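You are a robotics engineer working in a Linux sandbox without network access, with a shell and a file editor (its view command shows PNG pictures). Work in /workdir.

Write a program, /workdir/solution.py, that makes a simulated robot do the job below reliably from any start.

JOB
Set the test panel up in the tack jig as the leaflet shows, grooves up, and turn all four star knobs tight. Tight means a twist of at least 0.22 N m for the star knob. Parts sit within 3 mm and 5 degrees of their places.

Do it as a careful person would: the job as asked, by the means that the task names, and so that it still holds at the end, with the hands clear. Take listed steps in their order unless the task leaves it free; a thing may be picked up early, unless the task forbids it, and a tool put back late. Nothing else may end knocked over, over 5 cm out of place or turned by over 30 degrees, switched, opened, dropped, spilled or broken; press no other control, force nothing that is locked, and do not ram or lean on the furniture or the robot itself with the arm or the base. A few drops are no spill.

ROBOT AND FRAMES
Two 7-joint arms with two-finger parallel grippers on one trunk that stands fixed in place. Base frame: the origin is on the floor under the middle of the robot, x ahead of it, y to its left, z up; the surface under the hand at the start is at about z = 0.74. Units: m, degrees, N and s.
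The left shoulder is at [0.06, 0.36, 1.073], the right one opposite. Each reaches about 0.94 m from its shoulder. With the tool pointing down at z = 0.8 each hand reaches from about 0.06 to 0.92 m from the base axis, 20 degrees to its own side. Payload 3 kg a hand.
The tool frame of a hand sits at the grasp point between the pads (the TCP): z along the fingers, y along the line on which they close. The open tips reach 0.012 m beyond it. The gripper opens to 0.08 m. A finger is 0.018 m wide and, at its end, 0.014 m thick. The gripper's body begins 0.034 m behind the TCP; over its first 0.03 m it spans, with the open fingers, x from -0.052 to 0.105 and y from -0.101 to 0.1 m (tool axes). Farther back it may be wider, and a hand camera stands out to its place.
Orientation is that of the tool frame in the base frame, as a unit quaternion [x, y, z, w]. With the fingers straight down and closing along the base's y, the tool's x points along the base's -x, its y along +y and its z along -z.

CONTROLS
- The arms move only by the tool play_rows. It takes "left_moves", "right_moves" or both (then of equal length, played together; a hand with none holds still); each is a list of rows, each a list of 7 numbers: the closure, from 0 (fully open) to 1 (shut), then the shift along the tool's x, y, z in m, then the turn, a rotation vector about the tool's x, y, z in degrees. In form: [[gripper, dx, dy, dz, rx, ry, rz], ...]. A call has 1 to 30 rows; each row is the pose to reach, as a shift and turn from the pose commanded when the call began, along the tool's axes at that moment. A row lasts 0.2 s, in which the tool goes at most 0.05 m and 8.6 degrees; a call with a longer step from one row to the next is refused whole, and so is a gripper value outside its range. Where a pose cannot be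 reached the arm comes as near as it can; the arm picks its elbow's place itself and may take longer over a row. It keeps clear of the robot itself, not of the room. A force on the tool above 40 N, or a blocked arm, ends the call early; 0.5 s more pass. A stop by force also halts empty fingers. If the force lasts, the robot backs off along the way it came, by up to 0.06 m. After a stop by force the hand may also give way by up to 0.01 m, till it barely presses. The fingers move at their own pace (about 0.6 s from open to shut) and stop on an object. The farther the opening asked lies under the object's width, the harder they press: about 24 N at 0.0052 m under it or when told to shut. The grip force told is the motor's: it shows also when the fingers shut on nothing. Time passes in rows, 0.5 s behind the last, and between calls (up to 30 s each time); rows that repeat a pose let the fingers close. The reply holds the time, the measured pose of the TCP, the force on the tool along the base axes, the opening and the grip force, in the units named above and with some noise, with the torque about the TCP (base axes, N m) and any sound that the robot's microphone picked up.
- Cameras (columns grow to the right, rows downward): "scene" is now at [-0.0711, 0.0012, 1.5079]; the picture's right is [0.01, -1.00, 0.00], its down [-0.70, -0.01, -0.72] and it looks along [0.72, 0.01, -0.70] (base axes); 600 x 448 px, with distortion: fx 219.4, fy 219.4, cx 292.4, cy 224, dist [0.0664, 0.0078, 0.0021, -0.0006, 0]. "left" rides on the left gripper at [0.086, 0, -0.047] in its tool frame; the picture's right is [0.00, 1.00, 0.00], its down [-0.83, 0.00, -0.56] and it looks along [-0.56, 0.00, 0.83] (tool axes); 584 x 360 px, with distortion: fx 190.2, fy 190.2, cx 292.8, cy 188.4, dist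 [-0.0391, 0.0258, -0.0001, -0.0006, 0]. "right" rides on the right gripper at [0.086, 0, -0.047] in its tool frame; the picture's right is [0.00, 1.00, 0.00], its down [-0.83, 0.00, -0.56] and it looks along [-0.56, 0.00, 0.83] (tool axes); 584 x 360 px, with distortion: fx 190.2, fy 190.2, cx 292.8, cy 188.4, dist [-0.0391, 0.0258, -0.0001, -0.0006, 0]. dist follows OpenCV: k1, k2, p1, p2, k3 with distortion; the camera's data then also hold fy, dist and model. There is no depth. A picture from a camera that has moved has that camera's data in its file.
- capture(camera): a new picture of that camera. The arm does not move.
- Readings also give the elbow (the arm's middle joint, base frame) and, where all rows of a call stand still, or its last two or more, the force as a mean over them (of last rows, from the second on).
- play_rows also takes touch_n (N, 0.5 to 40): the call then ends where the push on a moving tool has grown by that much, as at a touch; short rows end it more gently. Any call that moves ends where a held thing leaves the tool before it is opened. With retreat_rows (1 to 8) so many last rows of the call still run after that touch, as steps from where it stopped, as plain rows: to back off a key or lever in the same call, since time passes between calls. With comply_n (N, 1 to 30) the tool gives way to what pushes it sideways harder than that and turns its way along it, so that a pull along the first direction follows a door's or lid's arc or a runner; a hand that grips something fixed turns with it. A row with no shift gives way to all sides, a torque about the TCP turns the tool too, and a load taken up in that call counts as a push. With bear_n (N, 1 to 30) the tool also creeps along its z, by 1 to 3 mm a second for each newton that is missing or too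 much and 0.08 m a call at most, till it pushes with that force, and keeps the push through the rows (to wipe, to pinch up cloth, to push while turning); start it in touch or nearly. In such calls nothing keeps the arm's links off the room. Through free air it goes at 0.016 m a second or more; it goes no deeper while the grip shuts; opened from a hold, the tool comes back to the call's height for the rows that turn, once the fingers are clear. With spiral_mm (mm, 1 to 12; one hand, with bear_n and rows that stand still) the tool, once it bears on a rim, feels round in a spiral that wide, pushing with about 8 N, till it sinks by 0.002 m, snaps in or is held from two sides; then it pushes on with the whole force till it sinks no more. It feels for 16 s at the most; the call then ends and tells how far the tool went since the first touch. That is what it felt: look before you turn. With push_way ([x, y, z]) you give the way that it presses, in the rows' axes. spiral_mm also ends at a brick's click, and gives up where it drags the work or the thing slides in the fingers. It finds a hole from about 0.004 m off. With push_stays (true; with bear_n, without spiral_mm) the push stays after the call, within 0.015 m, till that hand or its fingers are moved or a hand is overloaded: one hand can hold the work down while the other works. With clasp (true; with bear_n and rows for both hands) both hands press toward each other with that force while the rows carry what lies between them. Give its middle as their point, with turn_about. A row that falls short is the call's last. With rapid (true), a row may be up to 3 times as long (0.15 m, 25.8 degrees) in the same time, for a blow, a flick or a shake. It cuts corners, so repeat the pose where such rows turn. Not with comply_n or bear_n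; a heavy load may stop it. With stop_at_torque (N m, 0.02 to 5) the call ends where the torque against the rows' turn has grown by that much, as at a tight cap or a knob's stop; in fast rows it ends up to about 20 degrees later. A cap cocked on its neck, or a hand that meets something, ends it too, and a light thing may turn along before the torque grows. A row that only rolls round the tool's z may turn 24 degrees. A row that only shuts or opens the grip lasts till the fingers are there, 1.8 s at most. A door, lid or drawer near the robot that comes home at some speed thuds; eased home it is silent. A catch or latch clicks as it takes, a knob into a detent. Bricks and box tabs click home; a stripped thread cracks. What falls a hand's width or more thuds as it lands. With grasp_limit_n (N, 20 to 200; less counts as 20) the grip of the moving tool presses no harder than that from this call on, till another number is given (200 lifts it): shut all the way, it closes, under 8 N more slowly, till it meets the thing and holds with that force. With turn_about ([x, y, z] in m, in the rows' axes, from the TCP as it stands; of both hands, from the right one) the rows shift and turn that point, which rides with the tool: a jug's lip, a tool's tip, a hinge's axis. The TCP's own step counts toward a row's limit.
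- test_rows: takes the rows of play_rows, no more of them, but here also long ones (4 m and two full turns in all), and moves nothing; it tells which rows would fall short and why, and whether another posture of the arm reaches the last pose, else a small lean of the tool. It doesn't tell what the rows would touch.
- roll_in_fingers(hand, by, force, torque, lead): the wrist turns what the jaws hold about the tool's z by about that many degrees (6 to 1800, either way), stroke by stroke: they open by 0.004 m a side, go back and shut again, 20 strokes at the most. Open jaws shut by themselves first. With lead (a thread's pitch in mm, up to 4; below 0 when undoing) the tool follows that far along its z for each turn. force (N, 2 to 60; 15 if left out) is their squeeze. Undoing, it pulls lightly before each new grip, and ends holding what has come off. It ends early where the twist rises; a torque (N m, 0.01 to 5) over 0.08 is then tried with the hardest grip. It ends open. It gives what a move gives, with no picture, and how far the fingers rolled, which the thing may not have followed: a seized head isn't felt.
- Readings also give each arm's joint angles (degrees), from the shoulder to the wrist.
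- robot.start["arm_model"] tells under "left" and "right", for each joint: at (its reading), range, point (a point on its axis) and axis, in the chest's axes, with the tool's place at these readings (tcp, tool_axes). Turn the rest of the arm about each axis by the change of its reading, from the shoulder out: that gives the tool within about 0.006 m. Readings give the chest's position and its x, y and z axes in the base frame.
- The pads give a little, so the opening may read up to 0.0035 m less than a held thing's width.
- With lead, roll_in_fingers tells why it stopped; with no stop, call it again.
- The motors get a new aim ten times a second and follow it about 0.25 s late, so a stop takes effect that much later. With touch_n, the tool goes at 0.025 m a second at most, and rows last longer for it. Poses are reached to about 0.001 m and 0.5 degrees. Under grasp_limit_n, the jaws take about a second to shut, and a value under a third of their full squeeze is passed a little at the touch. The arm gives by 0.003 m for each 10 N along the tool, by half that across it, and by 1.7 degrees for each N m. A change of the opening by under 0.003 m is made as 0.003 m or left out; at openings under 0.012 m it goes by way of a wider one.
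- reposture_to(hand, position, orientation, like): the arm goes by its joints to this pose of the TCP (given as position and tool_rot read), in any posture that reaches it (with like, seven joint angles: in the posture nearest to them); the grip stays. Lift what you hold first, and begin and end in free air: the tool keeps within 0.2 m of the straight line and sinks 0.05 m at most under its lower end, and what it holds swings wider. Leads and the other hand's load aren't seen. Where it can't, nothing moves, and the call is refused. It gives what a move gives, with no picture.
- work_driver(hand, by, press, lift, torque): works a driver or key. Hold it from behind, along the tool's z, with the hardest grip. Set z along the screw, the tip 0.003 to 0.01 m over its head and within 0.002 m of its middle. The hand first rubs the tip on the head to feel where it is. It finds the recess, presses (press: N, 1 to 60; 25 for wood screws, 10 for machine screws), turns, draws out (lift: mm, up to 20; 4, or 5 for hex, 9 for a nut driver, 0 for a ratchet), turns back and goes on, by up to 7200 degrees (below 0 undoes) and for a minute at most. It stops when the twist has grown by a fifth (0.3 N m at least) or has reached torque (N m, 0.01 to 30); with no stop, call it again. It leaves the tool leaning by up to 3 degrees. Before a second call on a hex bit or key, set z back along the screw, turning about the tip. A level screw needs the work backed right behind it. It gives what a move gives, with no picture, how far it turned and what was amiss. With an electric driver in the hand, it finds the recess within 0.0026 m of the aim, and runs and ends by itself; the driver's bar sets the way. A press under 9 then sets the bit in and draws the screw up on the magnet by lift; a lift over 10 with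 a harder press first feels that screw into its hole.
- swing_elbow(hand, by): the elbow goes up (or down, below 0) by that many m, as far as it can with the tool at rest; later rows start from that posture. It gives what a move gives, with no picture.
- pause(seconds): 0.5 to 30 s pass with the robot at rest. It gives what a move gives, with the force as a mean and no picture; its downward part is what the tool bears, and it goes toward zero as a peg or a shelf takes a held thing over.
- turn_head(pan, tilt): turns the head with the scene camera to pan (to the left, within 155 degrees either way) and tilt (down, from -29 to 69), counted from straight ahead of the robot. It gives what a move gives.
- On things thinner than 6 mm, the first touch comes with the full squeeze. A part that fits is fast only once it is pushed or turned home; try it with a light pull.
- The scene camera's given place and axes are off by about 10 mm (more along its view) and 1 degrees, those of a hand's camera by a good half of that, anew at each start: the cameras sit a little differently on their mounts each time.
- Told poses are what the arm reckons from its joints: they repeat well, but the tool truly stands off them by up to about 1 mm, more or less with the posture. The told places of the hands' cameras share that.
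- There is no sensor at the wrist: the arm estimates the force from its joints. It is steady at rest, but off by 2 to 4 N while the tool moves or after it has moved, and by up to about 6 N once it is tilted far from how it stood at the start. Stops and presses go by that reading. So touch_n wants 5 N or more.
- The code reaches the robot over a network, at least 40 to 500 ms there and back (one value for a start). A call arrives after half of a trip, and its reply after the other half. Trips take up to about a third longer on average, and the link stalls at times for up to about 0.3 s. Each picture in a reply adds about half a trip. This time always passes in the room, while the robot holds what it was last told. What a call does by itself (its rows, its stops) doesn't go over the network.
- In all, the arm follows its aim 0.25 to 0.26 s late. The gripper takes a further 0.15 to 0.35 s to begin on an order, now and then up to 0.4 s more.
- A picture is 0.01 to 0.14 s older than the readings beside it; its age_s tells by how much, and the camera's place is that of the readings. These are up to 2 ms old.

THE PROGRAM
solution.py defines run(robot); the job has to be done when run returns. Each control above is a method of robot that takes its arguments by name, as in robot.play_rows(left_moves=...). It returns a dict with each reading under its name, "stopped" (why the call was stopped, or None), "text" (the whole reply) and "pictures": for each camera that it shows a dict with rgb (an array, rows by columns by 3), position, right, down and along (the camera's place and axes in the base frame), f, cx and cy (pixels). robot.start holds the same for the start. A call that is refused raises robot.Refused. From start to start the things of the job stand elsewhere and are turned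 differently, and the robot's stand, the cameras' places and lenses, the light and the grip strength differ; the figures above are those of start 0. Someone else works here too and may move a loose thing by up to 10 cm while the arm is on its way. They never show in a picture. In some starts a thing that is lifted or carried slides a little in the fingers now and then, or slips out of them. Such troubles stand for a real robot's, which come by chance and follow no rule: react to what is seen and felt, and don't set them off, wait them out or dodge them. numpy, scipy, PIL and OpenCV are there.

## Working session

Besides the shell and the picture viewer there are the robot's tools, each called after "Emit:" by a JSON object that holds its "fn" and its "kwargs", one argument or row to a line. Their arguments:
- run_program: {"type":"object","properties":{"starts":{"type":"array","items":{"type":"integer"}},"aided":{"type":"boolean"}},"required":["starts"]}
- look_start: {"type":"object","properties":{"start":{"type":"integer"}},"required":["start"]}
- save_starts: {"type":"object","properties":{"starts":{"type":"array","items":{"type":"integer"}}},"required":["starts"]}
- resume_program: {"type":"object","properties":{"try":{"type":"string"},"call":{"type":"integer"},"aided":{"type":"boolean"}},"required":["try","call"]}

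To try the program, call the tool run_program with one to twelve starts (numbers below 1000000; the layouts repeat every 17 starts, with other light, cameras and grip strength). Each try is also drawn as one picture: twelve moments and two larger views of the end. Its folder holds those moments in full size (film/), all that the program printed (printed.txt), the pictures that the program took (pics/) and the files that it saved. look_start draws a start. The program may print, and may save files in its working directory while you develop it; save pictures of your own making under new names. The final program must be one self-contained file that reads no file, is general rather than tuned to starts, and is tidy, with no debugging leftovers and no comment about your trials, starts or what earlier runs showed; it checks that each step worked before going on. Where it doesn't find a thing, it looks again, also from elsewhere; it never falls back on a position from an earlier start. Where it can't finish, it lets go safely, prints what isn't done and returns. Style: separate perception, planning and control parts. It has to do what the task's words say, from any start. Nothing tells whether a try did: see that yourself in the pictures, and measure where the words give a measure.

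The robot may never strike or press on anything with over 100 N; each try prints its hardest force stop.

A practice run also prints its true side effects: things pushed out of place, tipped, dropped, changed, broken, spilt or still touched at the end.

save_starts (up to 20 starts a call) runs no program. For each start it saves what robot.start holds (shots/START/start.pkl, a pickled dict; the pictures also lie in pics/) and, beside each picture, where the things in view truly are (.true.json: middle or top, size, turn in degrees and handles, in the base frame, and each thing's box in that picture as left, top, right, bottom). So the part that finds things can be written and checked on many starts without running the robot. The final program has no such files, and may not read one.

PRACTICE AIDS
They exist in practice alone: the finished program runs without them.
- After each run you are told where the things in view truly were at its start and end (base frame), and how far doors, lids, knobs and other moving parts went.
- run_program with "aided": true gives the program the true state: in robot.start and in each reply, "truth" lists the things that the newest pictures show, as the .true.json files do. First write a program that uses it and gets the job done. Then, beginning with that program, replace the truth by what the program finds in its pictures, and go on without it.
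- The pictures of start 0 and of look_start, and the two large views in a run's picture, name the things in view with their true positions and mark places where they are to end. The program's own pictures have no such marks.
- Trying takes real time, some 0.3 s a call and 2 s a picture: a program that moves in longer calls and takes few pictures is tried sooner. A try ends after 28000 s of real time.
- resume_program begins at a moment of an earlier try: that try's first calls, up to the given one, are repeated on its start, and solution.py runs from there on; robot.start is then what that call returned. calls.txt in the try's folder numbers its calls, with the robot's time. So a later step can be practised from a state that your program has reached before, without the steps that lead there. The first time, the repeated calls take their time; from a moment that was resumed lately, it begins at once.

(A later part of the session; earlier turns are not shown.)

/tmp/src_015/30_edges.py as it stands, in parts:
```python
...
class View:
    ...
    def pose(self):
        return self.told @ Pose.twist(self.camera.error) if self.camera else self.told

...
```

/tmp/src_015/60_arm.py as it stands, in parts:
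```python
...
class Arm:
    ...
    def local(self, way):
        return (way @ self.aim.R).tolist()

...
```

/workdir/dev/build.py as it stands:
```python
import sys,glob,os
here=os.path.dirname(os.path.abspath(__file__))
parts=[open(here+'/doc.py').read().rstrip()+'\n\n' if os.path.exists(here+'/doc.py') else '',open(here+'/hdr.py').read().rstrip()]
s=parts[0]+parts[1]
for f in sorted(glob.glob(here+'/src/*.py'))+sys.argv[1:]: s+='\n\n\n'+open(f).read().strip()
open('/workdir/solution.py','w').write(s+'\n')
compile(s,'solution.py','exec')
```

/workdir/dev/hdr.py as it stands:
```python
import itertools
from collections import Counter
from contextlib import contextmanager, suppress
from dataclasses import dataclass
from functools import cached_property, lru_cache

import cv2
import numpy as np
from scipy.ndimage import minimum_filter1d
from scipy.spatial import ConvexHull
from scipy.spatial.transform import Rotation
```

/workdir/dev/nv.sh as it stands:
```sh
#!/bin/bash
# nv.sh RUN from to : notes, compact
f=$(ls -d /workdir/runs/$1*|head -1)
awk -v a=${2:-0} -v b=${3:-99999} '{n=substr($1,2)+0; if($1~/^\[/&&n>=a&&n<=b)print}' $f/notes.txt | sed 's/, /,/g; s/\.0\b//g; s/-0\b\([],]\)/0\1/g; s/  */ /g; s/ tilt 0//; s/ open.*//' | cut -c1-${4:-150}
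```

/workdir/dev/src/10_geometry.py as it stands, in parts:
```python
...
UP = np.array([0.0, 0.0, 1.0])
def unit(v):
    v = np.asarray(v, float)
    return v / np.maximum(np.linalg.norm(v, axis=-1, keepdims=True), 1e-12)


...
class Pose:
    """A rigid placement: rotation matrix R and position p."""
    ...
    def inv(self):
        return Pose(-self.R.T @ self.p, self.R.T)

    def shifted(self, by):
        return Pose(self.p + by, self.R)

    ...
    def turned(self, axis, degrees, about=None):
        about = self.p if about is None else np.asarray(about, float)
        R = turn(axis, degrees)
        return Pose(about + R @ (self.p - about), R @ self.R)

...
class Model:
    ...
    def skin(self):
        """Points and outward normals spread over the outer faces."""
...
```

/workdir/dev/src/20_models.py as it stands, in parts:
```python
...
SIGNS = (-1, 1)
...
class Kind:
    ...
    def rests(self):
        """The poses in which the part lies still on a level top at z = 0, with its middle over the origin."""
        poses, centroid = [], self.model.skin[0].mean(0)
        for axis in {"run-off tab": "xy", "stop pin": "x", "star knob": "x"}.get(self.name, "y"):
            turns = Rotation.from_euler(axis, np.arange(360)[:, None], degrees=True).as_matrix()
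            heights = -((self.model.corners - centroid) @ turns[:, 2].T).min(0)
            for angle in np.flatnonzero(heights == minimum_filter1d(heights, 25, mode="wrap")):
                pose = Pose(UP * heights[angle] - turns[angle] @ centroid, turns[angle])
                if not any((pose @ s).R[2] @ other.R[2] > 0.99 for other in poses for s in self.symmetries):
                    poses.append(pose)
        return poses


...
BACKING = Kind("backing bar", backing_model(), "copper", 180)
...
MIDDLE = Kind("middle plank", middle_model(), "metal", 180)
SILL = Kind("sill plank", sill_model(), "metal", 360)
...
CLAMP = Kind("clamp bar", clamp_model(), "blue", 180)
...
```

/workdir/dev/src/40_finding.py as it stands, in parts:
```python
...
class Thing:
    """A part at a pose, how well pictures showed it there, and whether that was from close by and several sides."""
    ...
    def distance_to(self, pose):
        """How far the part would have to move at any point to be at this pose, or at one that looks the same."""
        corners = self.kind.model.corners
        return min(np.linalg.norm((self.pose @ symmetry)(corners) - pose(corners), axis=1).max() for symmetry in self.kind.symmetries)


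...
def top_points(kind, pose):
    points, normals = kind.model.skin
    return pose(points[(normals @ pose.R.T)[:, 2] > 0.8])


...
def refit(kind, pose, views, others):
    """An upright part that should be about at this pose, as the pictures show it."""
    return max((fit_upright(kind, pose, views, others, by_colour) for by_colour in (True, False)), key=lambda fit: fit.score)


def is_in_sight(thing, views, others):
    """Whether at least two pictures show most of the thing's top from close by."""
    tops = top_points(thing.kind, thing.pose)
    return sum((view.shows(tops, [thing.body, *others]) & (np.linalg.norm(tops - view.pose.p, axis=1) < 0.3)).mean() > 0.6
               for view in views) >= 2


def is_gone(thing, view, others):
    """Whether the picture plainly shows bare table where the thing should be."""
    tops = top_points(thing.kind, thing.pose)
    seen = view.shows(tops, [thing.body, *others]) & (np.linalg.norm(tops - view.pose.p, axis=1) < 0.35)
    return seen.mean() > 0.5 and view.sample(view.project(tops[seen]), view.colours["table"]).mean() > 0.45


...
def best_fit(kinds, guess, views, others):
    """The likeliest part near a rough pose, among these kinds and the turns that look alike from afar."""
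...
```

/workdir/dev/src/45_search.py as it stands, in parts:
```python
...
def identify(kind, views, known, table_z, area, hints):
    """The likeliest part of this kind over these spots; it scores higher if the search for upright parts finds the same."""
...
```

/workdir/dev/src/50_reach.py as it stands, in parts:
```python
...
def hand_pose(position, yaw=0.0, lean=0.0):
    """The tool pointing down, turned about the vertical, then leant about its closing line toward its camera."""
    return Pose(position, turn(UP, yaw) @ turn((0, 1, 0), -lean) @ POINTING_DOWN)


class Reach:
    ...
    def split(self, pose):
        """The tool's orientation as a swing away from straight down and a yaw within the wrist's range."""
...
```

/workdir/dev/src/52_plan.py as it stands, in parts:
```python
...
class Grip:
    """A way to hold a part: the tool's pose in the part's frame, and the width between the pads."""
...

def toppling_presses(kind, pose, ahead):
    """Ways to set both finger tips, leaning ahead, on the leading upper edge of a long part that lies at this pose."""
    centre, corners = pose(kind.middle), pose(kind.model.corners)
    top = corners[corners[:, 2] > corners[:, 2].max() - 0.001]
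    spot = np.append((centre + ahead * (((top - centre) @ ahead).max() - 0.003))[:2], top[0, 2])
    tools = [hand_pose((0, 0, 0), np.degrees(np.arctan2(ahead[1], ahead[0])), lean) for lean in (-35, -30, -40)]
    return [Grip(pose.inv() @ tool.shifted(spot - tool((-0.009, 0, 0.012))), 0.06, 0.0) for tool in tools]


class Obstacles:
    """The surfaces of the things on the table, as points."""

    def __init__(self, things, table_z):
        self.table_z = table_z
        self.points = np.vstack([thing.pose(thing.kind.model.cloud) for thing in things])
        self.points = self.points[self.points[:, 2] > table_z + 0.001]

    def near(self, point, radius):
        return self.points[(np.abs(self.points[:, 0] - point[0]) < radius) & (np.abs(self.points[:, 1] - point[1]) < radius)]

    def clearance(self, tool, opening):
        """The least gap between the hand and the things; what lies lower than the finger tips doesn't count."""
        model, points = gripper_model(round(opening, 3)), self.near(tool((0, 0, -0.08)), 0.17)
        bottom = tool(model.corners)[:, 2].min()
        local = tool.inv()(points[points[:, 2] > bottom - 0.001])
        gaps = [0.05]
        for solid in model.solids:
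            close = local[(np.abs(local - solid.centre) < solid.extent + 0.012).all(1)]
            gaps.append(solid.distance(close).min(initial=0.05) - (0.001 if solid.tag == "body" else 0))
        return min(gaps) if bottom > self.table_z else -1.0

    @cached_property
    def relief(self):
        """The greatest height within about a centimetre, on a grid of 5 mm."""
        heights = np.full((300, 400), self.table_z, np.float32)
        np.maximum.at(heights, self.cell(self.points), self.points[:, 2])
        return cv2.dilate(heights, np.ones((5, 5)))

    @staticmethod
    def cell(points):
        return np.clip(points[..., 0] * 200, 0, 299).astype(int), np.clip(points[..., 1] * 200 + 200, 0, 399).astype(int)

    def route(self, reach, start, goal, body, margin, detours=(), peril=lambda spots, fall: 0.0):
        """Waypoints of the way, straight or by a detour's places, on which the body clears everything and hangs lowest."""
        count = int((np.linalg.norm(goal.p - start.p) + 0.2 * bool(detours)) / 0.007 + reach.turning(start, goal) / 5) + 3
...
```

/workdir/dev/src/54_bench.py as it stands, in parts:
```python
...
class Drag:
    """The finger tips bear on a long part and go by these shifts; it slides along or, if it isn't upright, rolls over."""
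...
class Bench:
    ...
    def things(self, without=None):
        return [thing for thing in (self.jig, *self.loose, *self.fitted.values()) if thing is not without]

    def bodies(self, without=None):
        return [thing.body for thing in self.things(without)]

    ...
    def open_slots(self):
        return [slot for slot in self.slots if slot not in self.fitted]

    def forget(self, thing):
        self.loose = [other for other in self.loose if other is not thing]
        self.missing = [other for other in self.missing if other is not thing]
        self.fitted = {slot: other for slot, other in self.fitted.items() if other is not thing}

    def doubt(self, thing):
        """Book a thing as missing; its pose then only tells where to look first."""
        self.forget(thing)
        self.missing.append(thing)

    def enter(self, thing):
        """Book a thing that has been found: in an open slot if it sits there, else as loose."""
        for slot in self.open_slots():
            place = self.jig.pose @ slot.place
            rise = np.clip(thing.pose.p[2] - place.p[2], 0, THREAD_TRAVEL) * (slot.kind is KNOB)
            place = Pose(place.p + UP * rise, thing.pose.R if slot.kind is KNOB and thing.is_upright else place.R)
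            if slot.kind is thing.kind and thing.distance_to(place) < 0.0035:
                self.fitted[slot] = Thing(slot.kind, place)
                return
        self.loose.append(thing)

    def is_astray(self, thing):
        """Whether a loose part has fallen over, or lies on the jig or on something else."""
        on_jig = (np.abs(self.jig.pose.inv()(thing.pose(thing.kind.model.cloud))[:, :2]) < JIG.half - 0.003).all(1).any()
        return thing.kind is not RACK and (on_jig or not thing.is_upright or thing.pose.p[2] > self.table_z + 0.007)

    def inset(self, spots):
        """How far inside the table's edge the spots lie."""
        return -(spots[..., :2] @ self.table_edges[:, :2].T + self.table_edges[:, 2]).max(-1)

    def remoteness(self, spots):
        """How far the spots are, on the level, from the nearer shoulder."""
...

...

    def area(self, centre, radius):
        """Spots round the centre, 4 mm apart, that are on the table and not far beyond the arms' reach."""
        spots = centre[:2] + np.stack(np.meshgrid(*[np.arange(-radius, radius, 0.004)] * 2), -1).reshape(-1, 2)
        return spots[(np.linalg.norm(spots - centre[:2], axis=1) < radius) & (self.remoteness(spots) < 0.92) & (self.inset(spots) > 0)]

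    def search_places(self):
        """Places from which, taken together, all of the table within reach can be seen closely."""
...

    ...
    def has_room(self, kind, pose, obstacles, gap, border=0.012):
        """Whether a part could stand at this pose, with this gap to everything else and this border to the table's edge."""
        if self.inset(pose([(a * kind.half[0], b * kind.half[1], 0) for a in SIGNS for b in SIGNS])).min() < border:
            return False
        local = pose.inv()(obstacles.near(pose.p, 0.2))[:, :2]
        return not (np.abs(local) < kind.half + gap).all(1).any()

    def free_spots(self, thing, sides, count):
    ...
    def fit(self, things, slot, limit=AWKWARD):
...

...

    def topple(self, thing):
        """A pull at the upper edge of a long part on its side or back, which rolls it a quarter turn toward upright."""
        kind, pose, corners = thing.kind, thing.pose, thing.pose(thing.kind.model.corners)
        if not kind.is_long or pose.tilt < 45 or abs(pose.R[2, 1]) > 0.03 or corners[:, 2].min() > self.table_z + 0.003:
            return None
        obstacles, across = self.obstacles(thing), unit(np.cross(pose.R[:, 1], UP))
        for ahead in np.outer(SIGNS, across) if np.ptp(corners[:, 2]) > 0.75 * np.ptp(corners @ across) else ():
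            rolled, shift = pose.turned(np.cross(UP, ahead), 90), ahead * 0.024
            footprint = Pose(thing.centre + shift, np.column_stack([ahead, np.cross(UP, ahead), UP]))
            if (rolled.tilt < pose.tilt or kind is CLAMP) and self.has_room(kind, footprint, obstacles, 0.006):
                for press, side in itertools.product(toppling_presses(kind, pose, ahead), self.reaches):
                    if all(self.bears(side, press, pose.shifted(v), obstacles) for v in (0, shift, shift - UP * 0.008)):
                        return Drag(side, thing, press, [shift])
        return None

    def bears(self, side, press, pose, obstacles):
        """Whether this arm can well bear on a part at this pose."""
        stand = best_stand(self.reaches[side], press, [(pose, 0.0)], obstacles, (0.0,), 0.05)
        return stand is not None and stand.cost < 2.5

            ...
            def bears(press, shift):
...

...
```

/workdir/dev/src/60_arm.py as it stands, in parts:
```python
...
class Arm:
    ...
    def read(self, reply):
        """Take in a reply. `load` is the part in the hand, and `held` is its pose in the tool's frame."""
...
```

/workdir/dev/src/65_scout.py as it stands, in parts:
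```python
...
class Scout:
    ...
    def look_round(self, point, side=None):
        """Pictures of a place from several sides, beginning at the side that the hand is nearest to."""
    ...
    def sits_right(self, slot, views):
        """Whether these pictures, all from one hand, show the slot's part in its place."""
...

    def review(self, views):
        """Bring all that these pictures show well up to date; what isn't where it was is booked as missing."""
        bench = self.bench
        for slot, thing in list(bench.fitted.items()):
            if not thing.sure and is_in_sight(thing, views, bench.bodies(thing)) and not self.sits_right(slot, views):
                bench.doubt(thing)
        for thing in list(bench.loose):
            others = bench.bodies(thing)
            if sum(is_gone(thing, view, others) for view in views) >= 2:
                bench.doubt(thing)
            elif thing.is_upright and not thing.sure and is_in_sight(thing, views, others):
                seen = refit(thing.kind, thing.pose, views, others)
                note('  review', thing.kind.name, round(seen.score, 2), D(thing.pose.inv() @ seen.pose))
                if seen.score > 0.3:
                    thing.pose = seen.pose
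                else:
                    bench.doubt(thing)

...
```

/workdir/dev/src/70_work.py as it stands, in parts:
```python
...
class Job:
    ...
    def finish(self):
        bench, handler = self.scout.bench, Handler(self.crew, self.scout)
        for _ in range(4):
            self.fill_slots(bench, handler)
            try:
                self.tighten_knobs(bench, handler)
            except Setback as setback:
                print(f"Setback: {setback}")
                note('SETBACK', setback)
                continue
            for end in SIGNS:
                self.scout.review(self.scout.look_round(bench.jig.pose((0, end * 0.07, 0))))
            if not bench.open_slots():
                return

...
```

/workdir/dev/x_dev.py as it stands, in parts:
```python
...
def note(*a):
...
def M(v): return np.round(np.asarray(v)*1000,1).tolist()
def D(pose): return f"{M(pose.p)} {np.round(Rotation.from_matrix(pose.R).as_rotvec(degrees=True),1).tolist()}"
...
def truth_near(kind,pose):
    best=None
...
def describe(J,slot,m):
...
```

```bash
cd /workdir/dev; python - <<'E'
p='src/65_scout.py'; s=open(p).read()
a=s.index("    def review(self, views):")
s=s[:a]+'''    def review_fitted(self, views):
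        """Check the fitted parts that these pictures show well; one that doesn't sit right is booked as missing."""
        bench = self.bench
        for slot, thing in list(bench.fitted.items()):
            if not thing.sure and is_in_sight(thing, views, bench.bodies(thing)) and not self.sits_right(slot, views):
                bench.doubt(thing)

    def review_loose(self, views):
        """Bring the loose things that these pictures show well up to date; one that has gone is booked as missing."""
        bench = self.bench
        for thing in list(bench.loose):
            others = bench.bodies(thing)
            if sum(is_gone(thing, view, others) for view in views) >= 2:
                bench.doubt(thing)
            elif thing.is_upright and not thing.sure and is_in_sight(thing, views, others):
                seen = refit(thing.kind, thing.pose, views, others)
                note('  review', thing.kind.name, round(seen.score, 2), D(thing.pose.inv() @ seen.pose))
                if seen.score > 0.3:
                    thing.pose = seen.pose
                else:
                    bench.doubt(thing)

    def search(self):
        """Look for the missing things where they last were, then all over the table; those not found are given up.

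        The fitted parts in the pictures are checked last, since a thing that is still missing may lie on them.
        """
        bench, visited, unchecked = self.bench, [], []
        while bench.missing:
            places = [thing.centre for thing in bench.missing]
            places += sorted(bench.search_places(), key=lambda place: np.linalg.norm(place - places[0]))
            place = next((place for place in places if all(np.linalg.norm((place - other)[:2]) > 0.05 for other in visited)), None)
            if place is None:
                print("Not found:", ", ".join(thing.kind.name for thing in bench.missing))
                bench.missing = []
                return
            visited.append(place)
            self.pick_out_all(self.look_closely(place, unchecked), place, unchecked)
            while unchecked and not bench.missing:
                views, place = unchecked.pop()
                self.review_fitted(views)
                self.pick_out_all(views, place, unchecked)

    def look_closely(self, place, unchecked):
        views = self.look_round(place)
        if views:
            self.review_loose(views)
            unchecked.append((views, place))
        return views

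    def pick_out_all(self, views, place, unchecked):
        """Book the missing things that lie about this place, each after a look from close by."""
        bench = self.bench
        for lost in sorted(bench.missing, key=lambda thing: -thing.kind.model.radius):
            found = self.pick_out(lost, views, place, 0.2)
            if found.score > 0.05 and (found.score < 0.2 or np.linalg.norm((found.centre - place)[:2]) > 0.05):
                first, found = found, self.pick_out(found, self.look_closely(found.centre, unchecked), found.centre, 0.04)
                found.score += 0.04 * (found.distance_to(first.pose) < 0.004)
            if found.score > 0.14:
                found.sure = True
                bench.forget(lost)
                bench.enter(found)

    def pick_out(self, lost, views, place, radius):
        """The likeliest such thing that the pictures show within this radius of the place, at an open slot or anywhere."""
        bench, kind, area = self.bench, lost.kind, self.bench.area(place, radius)
        if not (views and len(area)):
            return Thing(kind, lost.pose)
        slots = [bench.jig.pose @ slot.place for slot in bench.open_slots() if slot.kind is kind]
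        slots = [pose for pose in slots if np.linalg.norm((pose.p - place)[:2]) < radius]
        found = find_seated(kind, views, bench.bodies(), slots)
        if not found:
            hints = [lost.pose] * (np.linalg.norm(lost.centre - place) < 0.2) + slots
            found = identify(kind, views, bench.things(), bench.table_z, area, hints)
        note(' search' if radius > 0.1 else '  closer', kind.name, M(place), 'at', M(found.centre), round(found.pose.tilt), round(found.score, 2), truth_near(found.kind, found.pose))
        return found
'''
open(p,'w').write(s)

p='src/45_search.py'; s=open(p).read()
s+='''

def find_seated(kind, views, others, places):
    """A part that plainly sits at one of these places in the jig, or None. Only a plank can sit level some way off it."""
    fits = [(best_fit((kind,), place, views, others), place) for place in places if is_in_sight(Thing(kind, place), views, others)]
    fits = [fit for fit, place in fits if fit.score > 0.45 and fit.distance_to(place) < (0.02 if kind in (MIDDLE, SILL) else 0.0035)]
    return max(fits, key=lambda fit: fit.score, default=None)
'''
open(p,'w').write(s)

p='src/40_finding.py'; s=open(p).read()
s=s.replace("""    return pose(points[(normals @ pose.R.T)[:, 2] > 0.8])
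""","""    ups = normals @ pose.R[2]
    return pose(points[ups > ups.max() - 0.2])
""")
open(p,'w').write(s)

p='src/54_bench.py'; s=open(p).read()
s=s.replace("thing.distance_to(place) < 0.0035:","thing.distance_to(place) < (0.0027 if slot.kind in (MIDDLE, SILL) else 0.0035):")
open(p,'w').write(s)

p='src/70_work.py'; s=open(p).read()
s=s.replace("self.scout.review(self.scout.look_round(bench.jig.pose((0, end * 0.07, 0))))","self.scout.review_fitted(self.scout.look_round(bench.jig.pose((0, end * 0.07, 0))))")
open(p,'w').write(s)
E
python build.py x_dev.py; grep -n "review(" src/*.py; ./nv.sh 024_start43 700 900 170
```

```text
[700] slide 6 0.72
[700] held [-2.5,-0.9,5.7] [0,0,0] true [-0.1,0.6,0.6] yaw -0.5
[702] lower [0.6,0.5,-0.2] [ 0.1 0.2 -0.9]
[705] sits the far backing bar 1 0.95 [0.1,-0.5,0] [0,0,-0.1] true [0,0,-0.5] yaw 0
[705] NO MOVE the near backing bar t=2102
[713] sits the far left run-off tab 4 0.74 [-0.6,0,0] [0,0,0.3] true [0,0,-0.5] yaw 0
[713] sits the near left run-off tab 4 0.75 [-0.1,-0.7,0] [0,0,0.4] true [0,0,-0.5] yaw 0
[713] sits the near right run-off tab 4 0.51 [-1.2,-0.2,0] [0,0,-0.7] true [0,0,-0.5] yaw 0
[713] sits the far right run-off tab 4 0.55 [-1.3,-0.4,0] [0,0,-0.5] true [0,0,-0.5] yaw 0
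[713] sits the far backing bar 4 0.81 [-1.3,-0.6,0] [0,0,-0.2] true [0,0,-0.5] yaw 0
[713] review star knob 0.49 [-0.6,-3.2,0] [0,0,2.4]
[713] search backing bar [730.9,48.5,775.2] at [728,48.9,767.4] 0 0.32 true [0,1.1,-0.4] yaw -0.4
[713] FIT the middle plank left 0.1 [0,0.8,15.9] lean 10 t=2122
[715] sight 0.63 [0.7,0.2,0] [0,0,-0.3] true [0.5,2.3,0.1] yaw -0.4
[721] slide 3.9 0.57
[721] held [1,-0.6,4.1] [0,-0.1,0] true [0.5,2.2,-1] yaw -0.2 tilt 1
[723] lower [0.2,0.4,12] [0.1 1.2 0. ]
[724] firm [0.5,0.4,11.9] [-0.3 1. -1.8]
[726] slide 1.1 0.62
[726] held [1.5,-0.3,0.3] [0,-8.2,-0.2] true [0.4,2,-0.7] yaw 0.2 tilt 8
[728] lower [-0.1,-0.4,1] [ 0.9 -0.4 -0.7]
[731] sits the middle plank 1 0.73 [0.1,-1.4,0] [0,0,-0.3] true [1,-1,0] yaw 0
[731] FIT the near sill plank left 0.2 [14,0.6,37.4] lean 10 t=2167
[734] sight 0.69 [2.1,0.1,0] [0,0,0.1] true [-0.7,1.1,0.1] yaw -0.4
[741] DROP sill plank [630.6,299.8,808.8] 0
[742] SETBACK the sill plank slipped out of the fingers
[750] sits the near left run-off tab 4 0.65 [2.4,-1,0] [0,0,-0.2] true [0,0,-0.5] yaw 0
[750] search sill plank [617.6,302.8,789.8] at [612.7,306.6,758.9] 0 0.57 true [0.3,1.4,0.1] yaw -1.1
[750] FIT the near sill plank left 0.1 [14,0.6,37.4] lean 10 t=2208
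[753] sight 0.7 [0.3,1.1,0] [0,0,-0.1] true [-0.2,0.3,0.1] yaw -1
[759] DROP sill plank [655.2,195.5,868.8] 0
[760] SETBACK the sill plank slipped out of the fingers
[768] sits the far left run-off tab 4 0.62 [0.9,0.6,0] [0,0,0.4] true [0,0,-0.5] yaw 0
[768] sits the near left run-off tab 4 0.64 [1.4,0.2,0] [0,0,0.2] true [0,0,-0.5] yaw 0
[768] search sill plank [656.1,209.3,850.4] at [651.4,276.2,758.8] 180 0.52 true [0.6,1.8,0.2] yaw -60.5 tilt 180
[776] sits the far left run-off tab 4 0.5 [1.6,-0.3,0] [0,0,0.4] true [0,0,-0.5] yaw 0
[776] sits the near left run-off tab 4 0.47 [1.6,-0.8,0] [0,0,0.1] true [0,0,-0.5] yaw 0
[776] closer [651.4,276.2,758.8] 180 0.54 true [0.6,1.8,0.2] yaw -60.5 tilt 180
[776] DRAG sill plank [651.5,276.2,777.8] [-2.9,23.8,0] lean -35 t=2292
[790] sits the near left run-off tab 4 0.53 [1.9,-1.2,0] [0,0,0.5] true [0,0,-0.5] yaw 0
[790] search sill plank [649.1,300.9,758.8] at [654.9,256.8,754.6] 149 0.47 true [0.1,1.2,0.4] yaw -1 tilt 148
[790] DRAG sill plank [656.1,247.1,770.9] [-2.9,23.8,0] lean -66 t=2332
[796] SETBACK the finger tips didn't meet the top of the sill plank
[804] sits the far left run-off tab 4 0.51 [1.3,0.2,0] [0,0,0.5] true [0,0,-0.5] yaw 0
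[804] sits the near left run-off tab 4 0.48 [1.4,-0.1,0] [0,0,0] true [0,0,-0.5] yaw 0
[804] search sill plank [654.9,256.8,754.6] at [654.9,256.8,754.6] 149 0.47 true [0.1,1.2,0.4] yaw -1 tilt 148
[804] DRAG sill plank [656.1,247.1,770.9] [-2.9,23.8,0] lean -66 t=2378
[811] SETBACK the finger tips didn't meet the top of the sill plank
[819] sits the far left run-off tab 4 0.53 [1.3,0,0] [0,0,0.3] true [0,0,-0.5] yaw 0
[819] sits the near left run-off tab 4 0.49 [1.5,-0.1,0] [0,0,-0.2] true [0,0,-0.5] yaw 0
[819] search sill plank [654.9,256.8,754.6] at [654.9,256.8,754.6] 149 0.46 true [0.1,1.2,0.4] yaw -1 tilt 148
[819] DRAG sill plank [656.1,247.1,770.9] [-2.9,23.8,0] lean -66 t=2424
[826] SETBACK the finger tips didn't meet the top of the sill plank
[834] sits the far left run-off tab 4 0.51 [1.3,0.1,0] [0,0,0.4] true [0,0,-0.5] yaw 0
[834] sits the near left run-off tab 4 0.48 [1.5,-0.1,0] [0,0,-0.3] true [0,0,-0.5] yaw 0
[834] search sill plank [654.9,256.8,754.6] at [654.9,256.8,754.6] 149 0.46 true [0.1,1.2,0.4] yaw -1 tilt 148
[834] DRAG sill plank [656.1,247.1,770.9] [-2.9,23.8,0] lean -66 t=2470
[841] SETBACK the finger tips didn't meet the top of the sill plank
[849] sits the far left run-off tab 4 0.53 [1.3,-0.1,0] [0,0,0.4] true [0,0,-0.5] yaw 0
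[849] sits the near left run-off tab 4 0.51 [1.4,-0.3,0] [0,0,0] true [0,0,-0.5] yaw 0
[849] search sill plank [654.9,256.8,754.6] at [654.9,256.8,754.6] 149 0.45 true [0.1,1.2,0.4] yaw -1 tilt 148
[849] DRAG sill plank [656.1,247.1,770.9] [-2.9,23.8,0] lean -66 t=2519
[856] SETBACK the finger tips didn't meet the top of the sill plank
[864] sits the far left run-off tab 4 0.52 [1.4,0.1,0] [0,0,0.3] true [0,0,-0.5] yaw 0
[864] sits the near left run-off tab 4 0.48 [1.5,-0.2,0] [0,0,0.2] true [0,0,-0.5] yaw 0
[864] search sill plank [654.9,256.8,754.6] at [654.9,256.8,754.6] 149 0.47 true [0.1,1.2,0.4] yaw -1 tilt 148
[864] DRAG sill plank [656.1,247.1,770.9] [-2.9,23.8,0] lean -66 t=2565
[871] SETBACK the finger tips didn't meet the top of the sill plank
[879] sits the far left run-off tab 4 0.51 [1.4,0.4,0] [0,0,0.5] true [0,0,-0.5] yaw 0
[879] sits the near left run-off tab 4 0.5 [1.5,0.2,0] [0,0,0] true [0,0,-0.5] yaw 0
[879] search sill plank [654.9,256.8,754.6] at [654.9,256.8,754.6] 149 0.48 true [0.1,1.2,0.4] yaw -1 tilt 148
[879] DRAG sill plank [656.1,247.1,770.9] [-2.9,23.8,0] lean -66 t=2611
[886] SETBACK the finger tips didn't meet the top of the sill plank
[894] sits the far left run-off tab 4 0.52 [1.5,0.2,0] [0,0,0.3] true [0,0,-0.5] yaw 0
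[894] sits the near left run-off tab 4 0.52 [1.6,-0.1,0] [0,0,0.1] true [0,0,-0.5] yaw 0
[894] search sill plank [654.9,256.8,754.6] at [654.9,256.8,754.6] 149 0.47 true [0.1,1.2,0.4] yaw -1 tilt 148
[894] DRAG sill plank [656.1,247.1,770.9] [-2.9,23.8,0] lean -66 t=2658
```

```bash
cd /workdir/dev; python - <<'E'
p='src/65_scout.py'; s=open(p).read()
s=s.replace("""            self.pick_out_all(self.look_closely(place, unchecked), place, unchecked)
            while unchecked and not bench.missing:
                views, place = unchecked.pop()
                self.review_fitted(views)
                self.pick_out_all(views, place, unchecked)

    def look_closely(self, place, unchecked):
        views = self.look_round(place)
        if views:
            self.review_loose(views)
            unchecked.append((views, place))
        return views

    def pick_out_all(self, views, place, unchecked):
        \"\"\"Book the missing things that lie about this place, each after a look from close by.\"\"\"
        bench = self.bench
""","""            unchecked.append((self.look_round(place), place))
            self.pick_out_all(*unchecked[-1])
            while unchecked and not bench.missing:
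                views, place = unchecked.pop()
                self.review_fitted(views)
                if bench.missing:
                    self.pick_out_all(views, place)

    def pick_out_all(self, views, place):
        \"\"\"Book the missing things that lie about this place, each after a look from close by.\"\"\"
        bench = self.bench
        self.review_loose(views)
""")
s=s.replace("""                first, found = found, self.pick_out(found, self.look_closely(found.centre, unchecked), found.centre, 0.04)
""","""                first, closer = found, self.look_round(found.centre)
                self.review_loose(closer)
                found = self.pick_out(first, closer, first.centre, 0.04)
""")
open(p,'w').write(s)
E
python build.py x_dev.py
cat > t_drop.py <<'E'
import glob,re,numpy as np,sys
rows=[]
for f in sorted(glob.glob('/workdir/runs/0[12]*/notes.txt')):
    L=open(f).read().split('\n')
    for i,l in enumerate(L):
        m=re.search(r'SETBACK the (.*) slipped',l)
        if not m: continue
        k=m.group(1); start=None; end=None
        for l2 in L[i+1:]:
            if re.search(r'FIT|MOVE|DRAG',l2): break
            m=re.search(r' search '+k+r' (\[.*?\]) at (\[.*?\]) (\d+) ([-\d.]+)',l2)
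            if m:
                if start is None: start=np.array(eval(m.group(1)))
                end=(np.array(eval(m.group(2))),int(m.group(3)),float(m.group(4)))
            m=re.search(r'closer (?:'+k+r' \[.*?\] at )?(\[.*?\]) (\d+) ([-\d.]+)',l2)
            if m and end is not None and np.linalg.norm(np.array(eval(m.group(1)))-end[0])<45: end=(np.array(eval(m.group(1))),int(m.group(2)),float(m.group(3)))
        if start is not None: rows.append((k,round(start[2]-740),start[:2].round().tolist(),(end[0]-start)[:2].round().tolist(),round(end[0][2]-740),end[1],end[2],f.split('/')[-2],'DROP' in L[i-1]))
for r in sorted(rows): print(r[0][-5:],*r[1:7],r[7][:3]+r[7][9:],'d' if r[8] else 'n')
E
python t_drop.py | sed 's/\.0\b//g; s/, /,/g'
```

```text
g bar 26 [633,362] [1,-0] 7 0 0.56 02230 n
g bar 27 [646,388] [-2,-0] 7 0 0.55 01827 n
g bar 30 [606,97] [-18,8] 8 0 0.53 02445 n
g bar 39 [593,212] [-17,10] 9 90 0.58 02444 d
g bar 39 [626,297] [-7,13] 7 0 0.53 02443 d
g bar 40 [782,50] [0,0] 27 0 0.35 02230 n
g bar 41 [782,50] [-2,1] 36 112 0.24 01830 n
g bar 52 [608,107] [-14,4] 19 10 0.51 02443 d
g bar 52 [621,95] [-20,2] 8 0 0.5 02445 d
g bar 54 [646,89] [-40,9] 9 90 0.45 02445 d
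g bar 62 [606,57] [5,29] 6 0 0.58 02227 n
g bar 66 [703,303] [-68,38] 8 90 0.5 01829 n
p bar 49 [570,49] [-12,1] 5 0 0.52 02446 d
p bar 70 [581,-33] [5,-1] 5 0 0.6 02446 d
p bar 81 [772,-166] [-6,-57] 10 0 0.55 02444 d
p bar 84 [719,-149] [18,-18] 26 11 0.48 02444 d
p bar 97 [622,49] [-26,-25] 5 0 0.45 02446 d
p bar 113 [701,30] [25,2] 68 90 0.45 02444 d
plank 43 [614,284] [1,13] 11 0 0.49 02444 d
plank 45 [615,-25] [0,57] 11 0 0.44 02444 n
plank 46 [706,310] [8,-17] 11 0 0.47 02443 d
plank 69 [781,283] [21,55] 11 0 0.52 02242 n
plank 75 [755,50] [26,-0] 30 15 0.18 02444 d
plank 80 [680,51] [-62,-1] 21 23 0.44 02444 d
f tab 41 [621,322] [3,-12] 12 90 0.41 01830 n
f tab 50 [624,-249] [-9,-9] 18 0 0.57 02444 d
f tab 52 [613,-162] [-3,-35] 18 0 0.58 02241 n
f tab 53 [734,146] [0,31] 39 101 0.46 01831 n
f tab 54 [598,-181] [-13,-28] 18 0 0.54 01831 n
f tab 54 [629,-14] [-5,-16] 17 0 0.44 02227 n
f tab 56 [648,-264] [1,5] 18 0 0.55 02443 d
f tab 57 [602,-184] [13,-35] 15 90 0.42 02443 n
f tab 67 [623,-228] [10,46] 13 90 0.47 02443 d
f tab 68 [590,-201] [-27,-26] 12 90 0.48 01830 n
f tab 69 [765,-65] [-60,-79] 18 180 0.47 02443 d
f tab 71 [607,-3] [-3,-23] 18 0 0.53 02443 d
f tab 71 [711,66] [-0,-28] 47 58 0.4 01832 n
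f tab 76 [679,-249] [28,-10] 15 90 0.44 02443 d
f tab 82 [645,-22] [-28,-25] 17 0 0.56 01717 n
f tab 111 [701,82] [50,-9] 39 125 0.44 02446 d
plank 50 [618,303] [-5,4] 19 0 0.57 02443 d
plank 72 [733,292] [-8,22] 19 0 0.55 02443 d
plank 84 [703,281] [-7,26] 19 0 0.6 01831 n
plank 92 [816,269] [3,24] 18 0 0.59 01717 n
plank 110 [656,209] [-5,67] 19 180 0.54 02443 d
plank 111 [820,259] [2,26] 19 0 0.56 02239 n
plank 125 [719,83] [-90,6] 40 15 0.48 02443 d
 knob 69 [648,210] [-55,35] 12 180 0.39 01832 n
 knob 83 [789,-202] [-5,-27] 32 0 0.25 02446 d
 knob 85 [756,-154] [-41,-96] 13 180 0.39 02229 n
 knob 118 [693,-51] [-13,-192] 14 53 0.37 02446 d
p pin 32 [690,322] [1,1] 11 90 0.25 02444 d
p pin 48 [776,-316] [0,0] 29 0 0.3 02229 n
p pin 48 [777,-263] [0,0] 29 0 0.3 02229 n
p pin 50 [757,-318] [0,1] 30 0 0.3 02241 n
p pin 58 [749,-157] [15,-8] 30 0 0.3 02239 n
p pin 61 [672,-318] [-129,41] 10 90 0.33 02446 d
p pin 62 [749,-184] [20,-14] 28 0 0.28 02227 n
p pin 66 [661,-269] [-38,-55] 10 90 0.28 02446 d
p pin 68 [733,-174] [-169,11] 10 90 0.25 02446 d
p pin 69 [778,-245] [-4,-8] 29 0 0.31 02230 n
p pin 81 [796,244] [-43,-25] 11 90 0.31 02444 d
p pin 91 [826,224] [-146,112] 11 90 0.24 02444 d
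p pin 96 [842,213] [-33,-31] 31 90 0.21 02444 n
p pin 105 [650,49] [-59,-10] 10 90 0.33 02446 d
p pin 111 [761,83] [-7,-40] 68 90 0.16 02444 n
p pin 134 [823,-42] [182,307] 11 90 0.17 02445 d
```

```bash
cd /workdir/dev; cat tv.sh; ./tv.sh 024_start43 777 782; ./tv.sh 024_start43 791 797; ./nv.sh 024_start44 780 1000 150 | grep -v "sits\|review"
```

```text
#!/bin/bash
f=$(ls -d /workdir/runs/$1*|head -1)
awk -v a=${2:-0} -v b=${3:-99999} '{n=substr($1,2)+0; if(n>=a&&n<=b)print}' $f/trace.txt | sed "s/, /,/g; s/play_rows //; s/'push_way': [^]]*\]//; s/ T=[^]]*\]//; s/ stop=/ /; s/None \[\]//; s/stopped in row//; s/the force on the tool changed.*/touch/; s/{} //; s/ hand)/)/" | cut -c1-${4:-190}
[777] t=2304.9 left n=16 p=[649.0,297.4,843.0] F=[-1.1,-0.3,1.9] open=0.06 grip=0.0 j=[-23,30,24,118,40,37,62] 
[779] t=2306.8 left n=4 p=[648.8,297.5,800.7] F=[-1.2,0.4,2.9] open=0.06 grip=0.0 j=[-22,36,24,117,40,34,59] 
[780] t=2308.8 left n=7 {'touch_n': 7} p=[649.6,297.7,792.5] F=[-1.2,-1.4,2.6] open=0.06 grip=0.1 j=[-23,38,24,116,41,33,58]  7 (left): touch
[781] t=2311.3 left n=9 {'bear_n': 18,} p=[646.5,322.2,788.4] F=[-3.4,-1.9,14.6] open=0.0598 grip=0.1 j=[-25,38,23,116,40,35,56] 
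[782] t=2313.4 left n=7 p=[646.0,321.1,832.5] F=[-1.4,-0.5,1.6] open=0.06 grip=0.1 j=[-24,32,23,118,40,38,59] 
[791] t=2347.5 left n=24 p=[651.9,282.5,861.5] F=[-0.1,0.1,1.5] open=0.06 grip=0.0 j=[-34,30,39,127,3,18,-44] 
[792] t=2353.2 left n=25 p=[653.4,264.7,848.9] F=[-0.6,0.8,3.3] open=0.06 grip=0.1 j=[-18,30,23,118,42,37,63] 
[794] t=2355.1 left n=4 p=[653.4,264.7,807.1] F=[-1.3,-0.5,3.3] open=0.06 grip=0.2 j=[-19,36,24,116,42,32,61] 
[795] t=2357.2 left n=7 {'touch_n': 7} p=[653.6,264.8,793.0] F=[-1.1,-1.5,4.2] open=0.06 grip=0.1 j=[-19,38,24,116,42,31,60] 
[796] t=2358.9 left n=5 p=[653.4,265.3,832.7] F=[-0.2,-0.3,1.3] open=0.06 grip=0.1 j=[-19,32,24,118,42,35,62] 
[797] t=2363.2 left n=16 p=[654.9,257.0,874.7] F=[1.1,0.4,1.6] open=0.08 grip=0.1 j=[4,25,6,116,-4,40,72] 
[785] DROP clamp bar [700.6,30.4,862.7] 0
[786] SETBACK the clamp bar slipped out of the fingers
[796] search clamp bar [700.6,29.5,852.7] at [725.4,31.9,807.9] 90 0.45 true [-0.4,-0.9,0.1] yaw 0.3 tilt 90
[796] search run-off tab [700.6,29.5,852.7] at [524,120.2,763.8] 120 0.13 true [209,25.8,14.2] yaw -51.7
[804] closer [516.2,102.3,758.4] 103 0 true [216.8,43.7,19.6] yaw 16.1
[804] search run-off tab [700.6,29.5,852.7] at [524,120.2,763.8] 120 0.13 true [209,25.8,14.2] yaw -51.7
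[812] closer [734.5,144.1,778.4] 0 -0 true [-1.5,1.9,-0.4] yaw 0.6
[820] search run-off tab [732.8,146.3,778.4] at [732.8,146.3,778.4] 0 0.17 true [0.2,-0.3,-0.4] yaw -0.1
[828] closer [732.8,146.3,778.4] 0 0.23 true [0.2,-0.3,-0.4] yaw -0.1
[828] search run-off tab [732.8,146.3,778.4] at [524.8,206.2,758.2] 91 0.13 true [208.2,-60.2,19.8] yaw -24.1
[836] closer [502.2,174.7,765.5] 154 0.01 true [230.8,-28.7,12.5] yaw -71.6
[846] search run-off tab [733,-45.7,778.4] at [529.9,-113.4,763.3] 137 0.17 true [203.1,67.4,14.7] yaw -26.6
[854] closer [501.5,-126.3,766.5] 147 0.06 true [231.5,80.3,11.5] yaw 53.3
[863] search run-off tab [824.9,50.4,759.9] at [733,-45.7,778.4] 0 0.24 true [0,-0.3,-0.4] yaw -0.1
[874] closer [733,-46.3,778.4] 0 0.04 true [0,0.3,-0.4] yaw -1
[884] search run-off tab [624.9,50.2,759.9] at [528.8,137.8,767.7] 126 0.18 true [204.2,8.2,10.3] yaw -42.3
[892] closer [499.9,155.9,763.7] 121 0.02 true [233.1,-9.9,14.3] yaw 61.2
[901] search run-off tab [825.2,-199.6,759.9] at [733,-45.7,778.4] 0 0.15 true [0,-0.3,-0.4] yaw -0.1
[910] closer [732.8,-46.2,778.4] 0 0.04 true [0.2,0.2,-0.4] yaw -0.7
[918] search stop pin [625.2,-199.8,759.9] at [524.2,-275.8,748.4] 94 0.11 true [146.8,275.8,19.6] yaw 5.9
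[926] closer [503.2,-323.8,745] 96 0.02 true [167.8,323.8,23] yaw 5.7
[926] search run-off tab [625.2,-199.8,759.9] at [525.4,-286.6,765.1] 122 0.17 true [207.6,240.6,12.9] yaw 42.4
[934] closer [496.2,-261.4,764.8] 124 0.01 true [236.8,215.4,13.2] yaw -11.8
[944] search stop pin [824.7,280.4,759.9] at [1004.2,289,750.9] 90 0.16 true [-165.2,-189,17.1] yaw 6.2
[952] closer [1004.2,289,750.9] 90 0.19 true [-165.2,-189,17.1] yaw 6.2
[952] search run-off tab [824.7,280.4,759.9] at [999.2,287.4,777.5] 152 0.09 true [-222.2,-141.4,0.5] yaw -7.8
[960] closer [1001.8,289.2,776.5] 99 0.12 true [-224.8,-143.2,1.5] yaw -60.2
[968] search run-off tab [624.7,280.2,759.9] at [520,359.5,755.2] 84 0.13 true [213,-213.5,22.8] yaw -75
[976] closer [508.8,386.3,764.9] 160 -0.03 true [224.2,-240.3,13.1] yaw -13.8
[986] search run-off tab [825.4,-429.6,759.9] at [778.4,-627.1,761.5] 141 0.24 true [-1.4,581.1,16.5] yaw 68.9
[994] closer [744,-642.9,762.3] 165 0.03 true [-11,596.9,15.7] yaw 15.2
```

```bash
cd /workdir/dev; python - <<'E'
p='src/52_plan.py'; s=open(p).read()
a=s.index("def toppling_presses"); b=s.index("class Obstacles")
s=s[:a]+'''def toppling_presses(kind, pose, ahead):
    """Ways to set both finger tips on the leading upper edge of a long part: leaning ahead on a flat top, upright on a ridge."""
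    centre, corners = pose(kind.middle), pose(kind.model.corners)
    top = corners[corners[:, 2] > corners[:, 2].max() - 0.001]
    forward = (top - centre) @ ahead
    spot = np.append((centre + ahead * (forward.max() - 0.003))[:2], top[0, 2])
    leans, edge = ((-35, -30, -40), -0.009) if np.ptp(forward) > 0.006 else ((0, 8), 0.009)
    tools = [hand_pose((0, 0, 0), np.degrees(np.arctan2(ahead[1], ahead[0])), lean) for lean in leans]
    return [Grip(pose.inv() @ tool.shifted(spot - tool((edge, 0, 0.012))), 0.06, 0.0) for tool in tools]


def rolling_way(kind, pose, ahead):
    """How far that edge has to be pulled till the part falls on by itself; None if the part would slide or the edge sink low."""
    corners = (kind.model.corners - kind.centroid) @ pose.R.T
    step = np.radians(2)
    spun = (corners @ ahead + 1j * corners[:, 2]) * np.exp(-1j * step * np.arange(1, 50))[:, None]
    pivots = spun[np.arange(len(spun)), spun.imag.argmin(1)]
    edge = spun[:, (corners @ ahead - (corners[:, 2] < corners[:, 2].max() - 0.001)).argmax()] - pivots
    crest = pivots.imag.argmin()
    if edge.imag[crest] > 0.55 * edge.imag[0] and (edge.real > -0.25 * edge.imag)[:crest].all():
        return max(step * edge.imag[:crest + 7].sum(), 0.024)
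    return None


'''+s[b:]
open(p,'w').write(s)

p='src/20_models.py'; s=open(p).read()
s=s.replace('''    @cached_property
    def is_long(self):''','''    @cached_property
    def centroid(self):
        return self.model.skin[0].mean(0)

    @cached_property
    def is_long(self):''')
s=s.replace("poses, centroid = [], self.model.skin[0].mean(0)","poses, centroid = [], self.centroid")
open(p,'w').write(s)

p='src/54_bench.py'; s=open(p).read()
a=s.index("    def topple("); b=s.index("    def bears(")
s=s[:a]+'''    def topple(self, thing):
        """A pull at the upper edge of a long part on its side or back, which rolls it a quarter turn toward upright."""
        kind, pose = thing.kind, thing.pose
        if not kind.is_long or pose.tilt < 45 or abs(pose.R[2, 1]) > 0.03:
            return None
        obstacles, foot = self.obstacles(thing), np.append(thing.centre[:2], pose(kind.model.corners)[:, 2].min())
        for ahead in np.outer(SIGNS, unit(np.cross(pose.R[:, 1], UP))):
            way = rolling_way(kind, pose, ahead)
            if way and (pose.turned(np.cross(UP, ahead), 90).tilt < pose.tilt or kind is CLAMP):
                shift = ahead * way
                if self.has_room(kind, Pose(foot + shift, np.column_stack([ahead, np.cross(UP, ahead), UP])), obstacles, 0.006):
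                    for press, side in itertools.product(toppling_presses(kind, pose, ahead), self.reaches):
                        if all(self.bears(side, press, pose.shifted(v), obstacles) for v in (0, shift, shift - UP * 0.008)):
                            return Drag(side, thing, press, [shift])
        return None

'''+s[b:]
s=s.replace("""        local = pose.inv()(obstacles.near(pose.p, 0.2))[:, :2]
        return not (np.abs(local) < kind.half + gap).all(1).any()
""","""        local = pose.inv()(obstacles.near(pose.p, 0.2))
        return not (np.abs(local[local[:, 2] > 0.002, :2]) < kind.half + gap).all(1).any()
""")
s=s.replace('''    def area(self, centre, radius):
        """Spots round the centre, 4 mm apart, that are on the table and not far beyond the arms' reach."""
        spots = centre[:2] + np.stack(np.meshgrid(*[np.arange(-radius, radius, 0.004)] * 2), -1).reshape(-1, 2)
        return spots[(np.linalg.norm(spots - centre[:2], axis=1) < radius) & (self.remoteness(spots) < 0.92) & (self.inset(spots) > 0)]
''','''    def covers(self, spots):
        """Whether the spots are on the table and not far beyond the arms' reach."""
        return (self.remoteness(spots) < 0.92) & (self.inset(spots) > 0)

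    def area(self, centre, radius):
        """The spots round the centre, 4 mm apart, that the bench covers."""
        spots = centre[:2] + np.stack(np.meshgrid(*[np.arange(-radius, radius, 0.004)] * 2), -1).reshape(-1, 2)
        return spots[(np.linalg.norm(spots - centre[:2], axis=1) < radius) & self.covers(spots)]
''')
open(p,'w').write(s)
p='src/65_scout.py'; s=open(p).read()
s=s.replace("""            found = identify(kind, views, bench.things(), bench.table_z, area, hints)
""","""            found = identify(kind, views, bench.things(), bench.table_z, area, hints)
            found.score *= bench.covers(found.centre)
""")
open(p,'w').write(s)
E
python build.py x_dev.py
cat > t_p8.py <<'E'
from t_p7 import *
for k in (BACKING,MIDDLE,SILL,CLAMP):
    print(k.name,M(k.centroid))
    for r in k.rests:
        print('  ',round(r.tilt),np.round(r.R[2],2),[ (w:=rolling_way(k,r,np.array([s,0,0.]))) and round(w*1000) for s in SIGNS],[round(r.turned(np.cross(UP,(s,0,0)),90).tilt) for s in SIGNS])
for run,call in(('024_start43',776),('024_start43',790),('024_start44',1100)):
    B=bench(run,call); print([(t.kind.name,M(t.centre),round(t.pose.tilt)) for t in B.loose if B.is_astray(t)],B.open_slots()[:3])
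    for t in B.loose:
        if B.is_astray(t): print(describe(None,B.topple(t)))
E
python t_p8.py | cut -c1-220
```

```text
backing bar [-0.0, -0.0, 7.5]
   0 [0. 0. 1.] [24, 24] [90, 90]
   90 [-1.  0.  0.] [24, 24] [0, 180]
   180 [-0.  0. -1.] [24, 24] [90, 90]
middle plank [0.0, 0.0, 10.3]
   0 [0. 0. 1.] [None, None] [90, 90]
   180 [-0.  0. -1.] [None, None] [90, 90]
sill plank [2.9, 0.0, 16.6]
   0 [0. 0. 1.] [None, 34] [90, 90]
   90 [-1.  0.  0.] [41, None] [0, 180]
   149 [ 0.52  0.   -0.86] [54, None] [121, 59]
   90 [ 1.  0. -0.] [24, 24] [180, 0]
   66 [0.91 0.   0.41] [24, None] [156, 24]
clamp bar [-0.0, 0.0, 6.0]
   0 [0. 0. 1.] [None, None] [90, 90]
   90 [-1.  0.  0.] [24, 24] [0, 180]
   180 [-0.  0. -1.] [None, None] [90, 90]
[('sill plank', [651.4, 276.2, 758.8], 180)] [Slot(kind=Kind(name='sill plank', model=<lib.Model object at 0x7f21b64f1a70>, colour='metal', period=360), place=<lib.Pose object at 0x7f21b5ab0530>, entry=0.022, where='near
DRAG sill plank [651.5, 276.2, 777.8] [-3.9, 32.1, -0.0] lean -35
[('sill plank', [654.9, 256.8, 754.6], 149)] [Slot(kind=Kind(name='sill plank', model=<lib.Model object at 0x7f21b64f1a70>, colour='metal', period=360), place=<lib.Pose object at 0x7f21b5b05fd0>, entry=0.022, where='near
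DRAG sill plank [656.1, 247.1, 770.9] [-6.6, 53.8, -0.0] lean -31
[('clamp bar', [725.4, 31.9, 807.9], 90), ('stop pin', [1004.2, 289.0, 750.9], 90)] [Slot(kind=Kind(name='run-off tab', model=<lib.Model object at 0x7f21b6462fd0>, colour='metal', period=180), place=<lib.Pose object at 0
NO MOVE None
NO MOVE None
```

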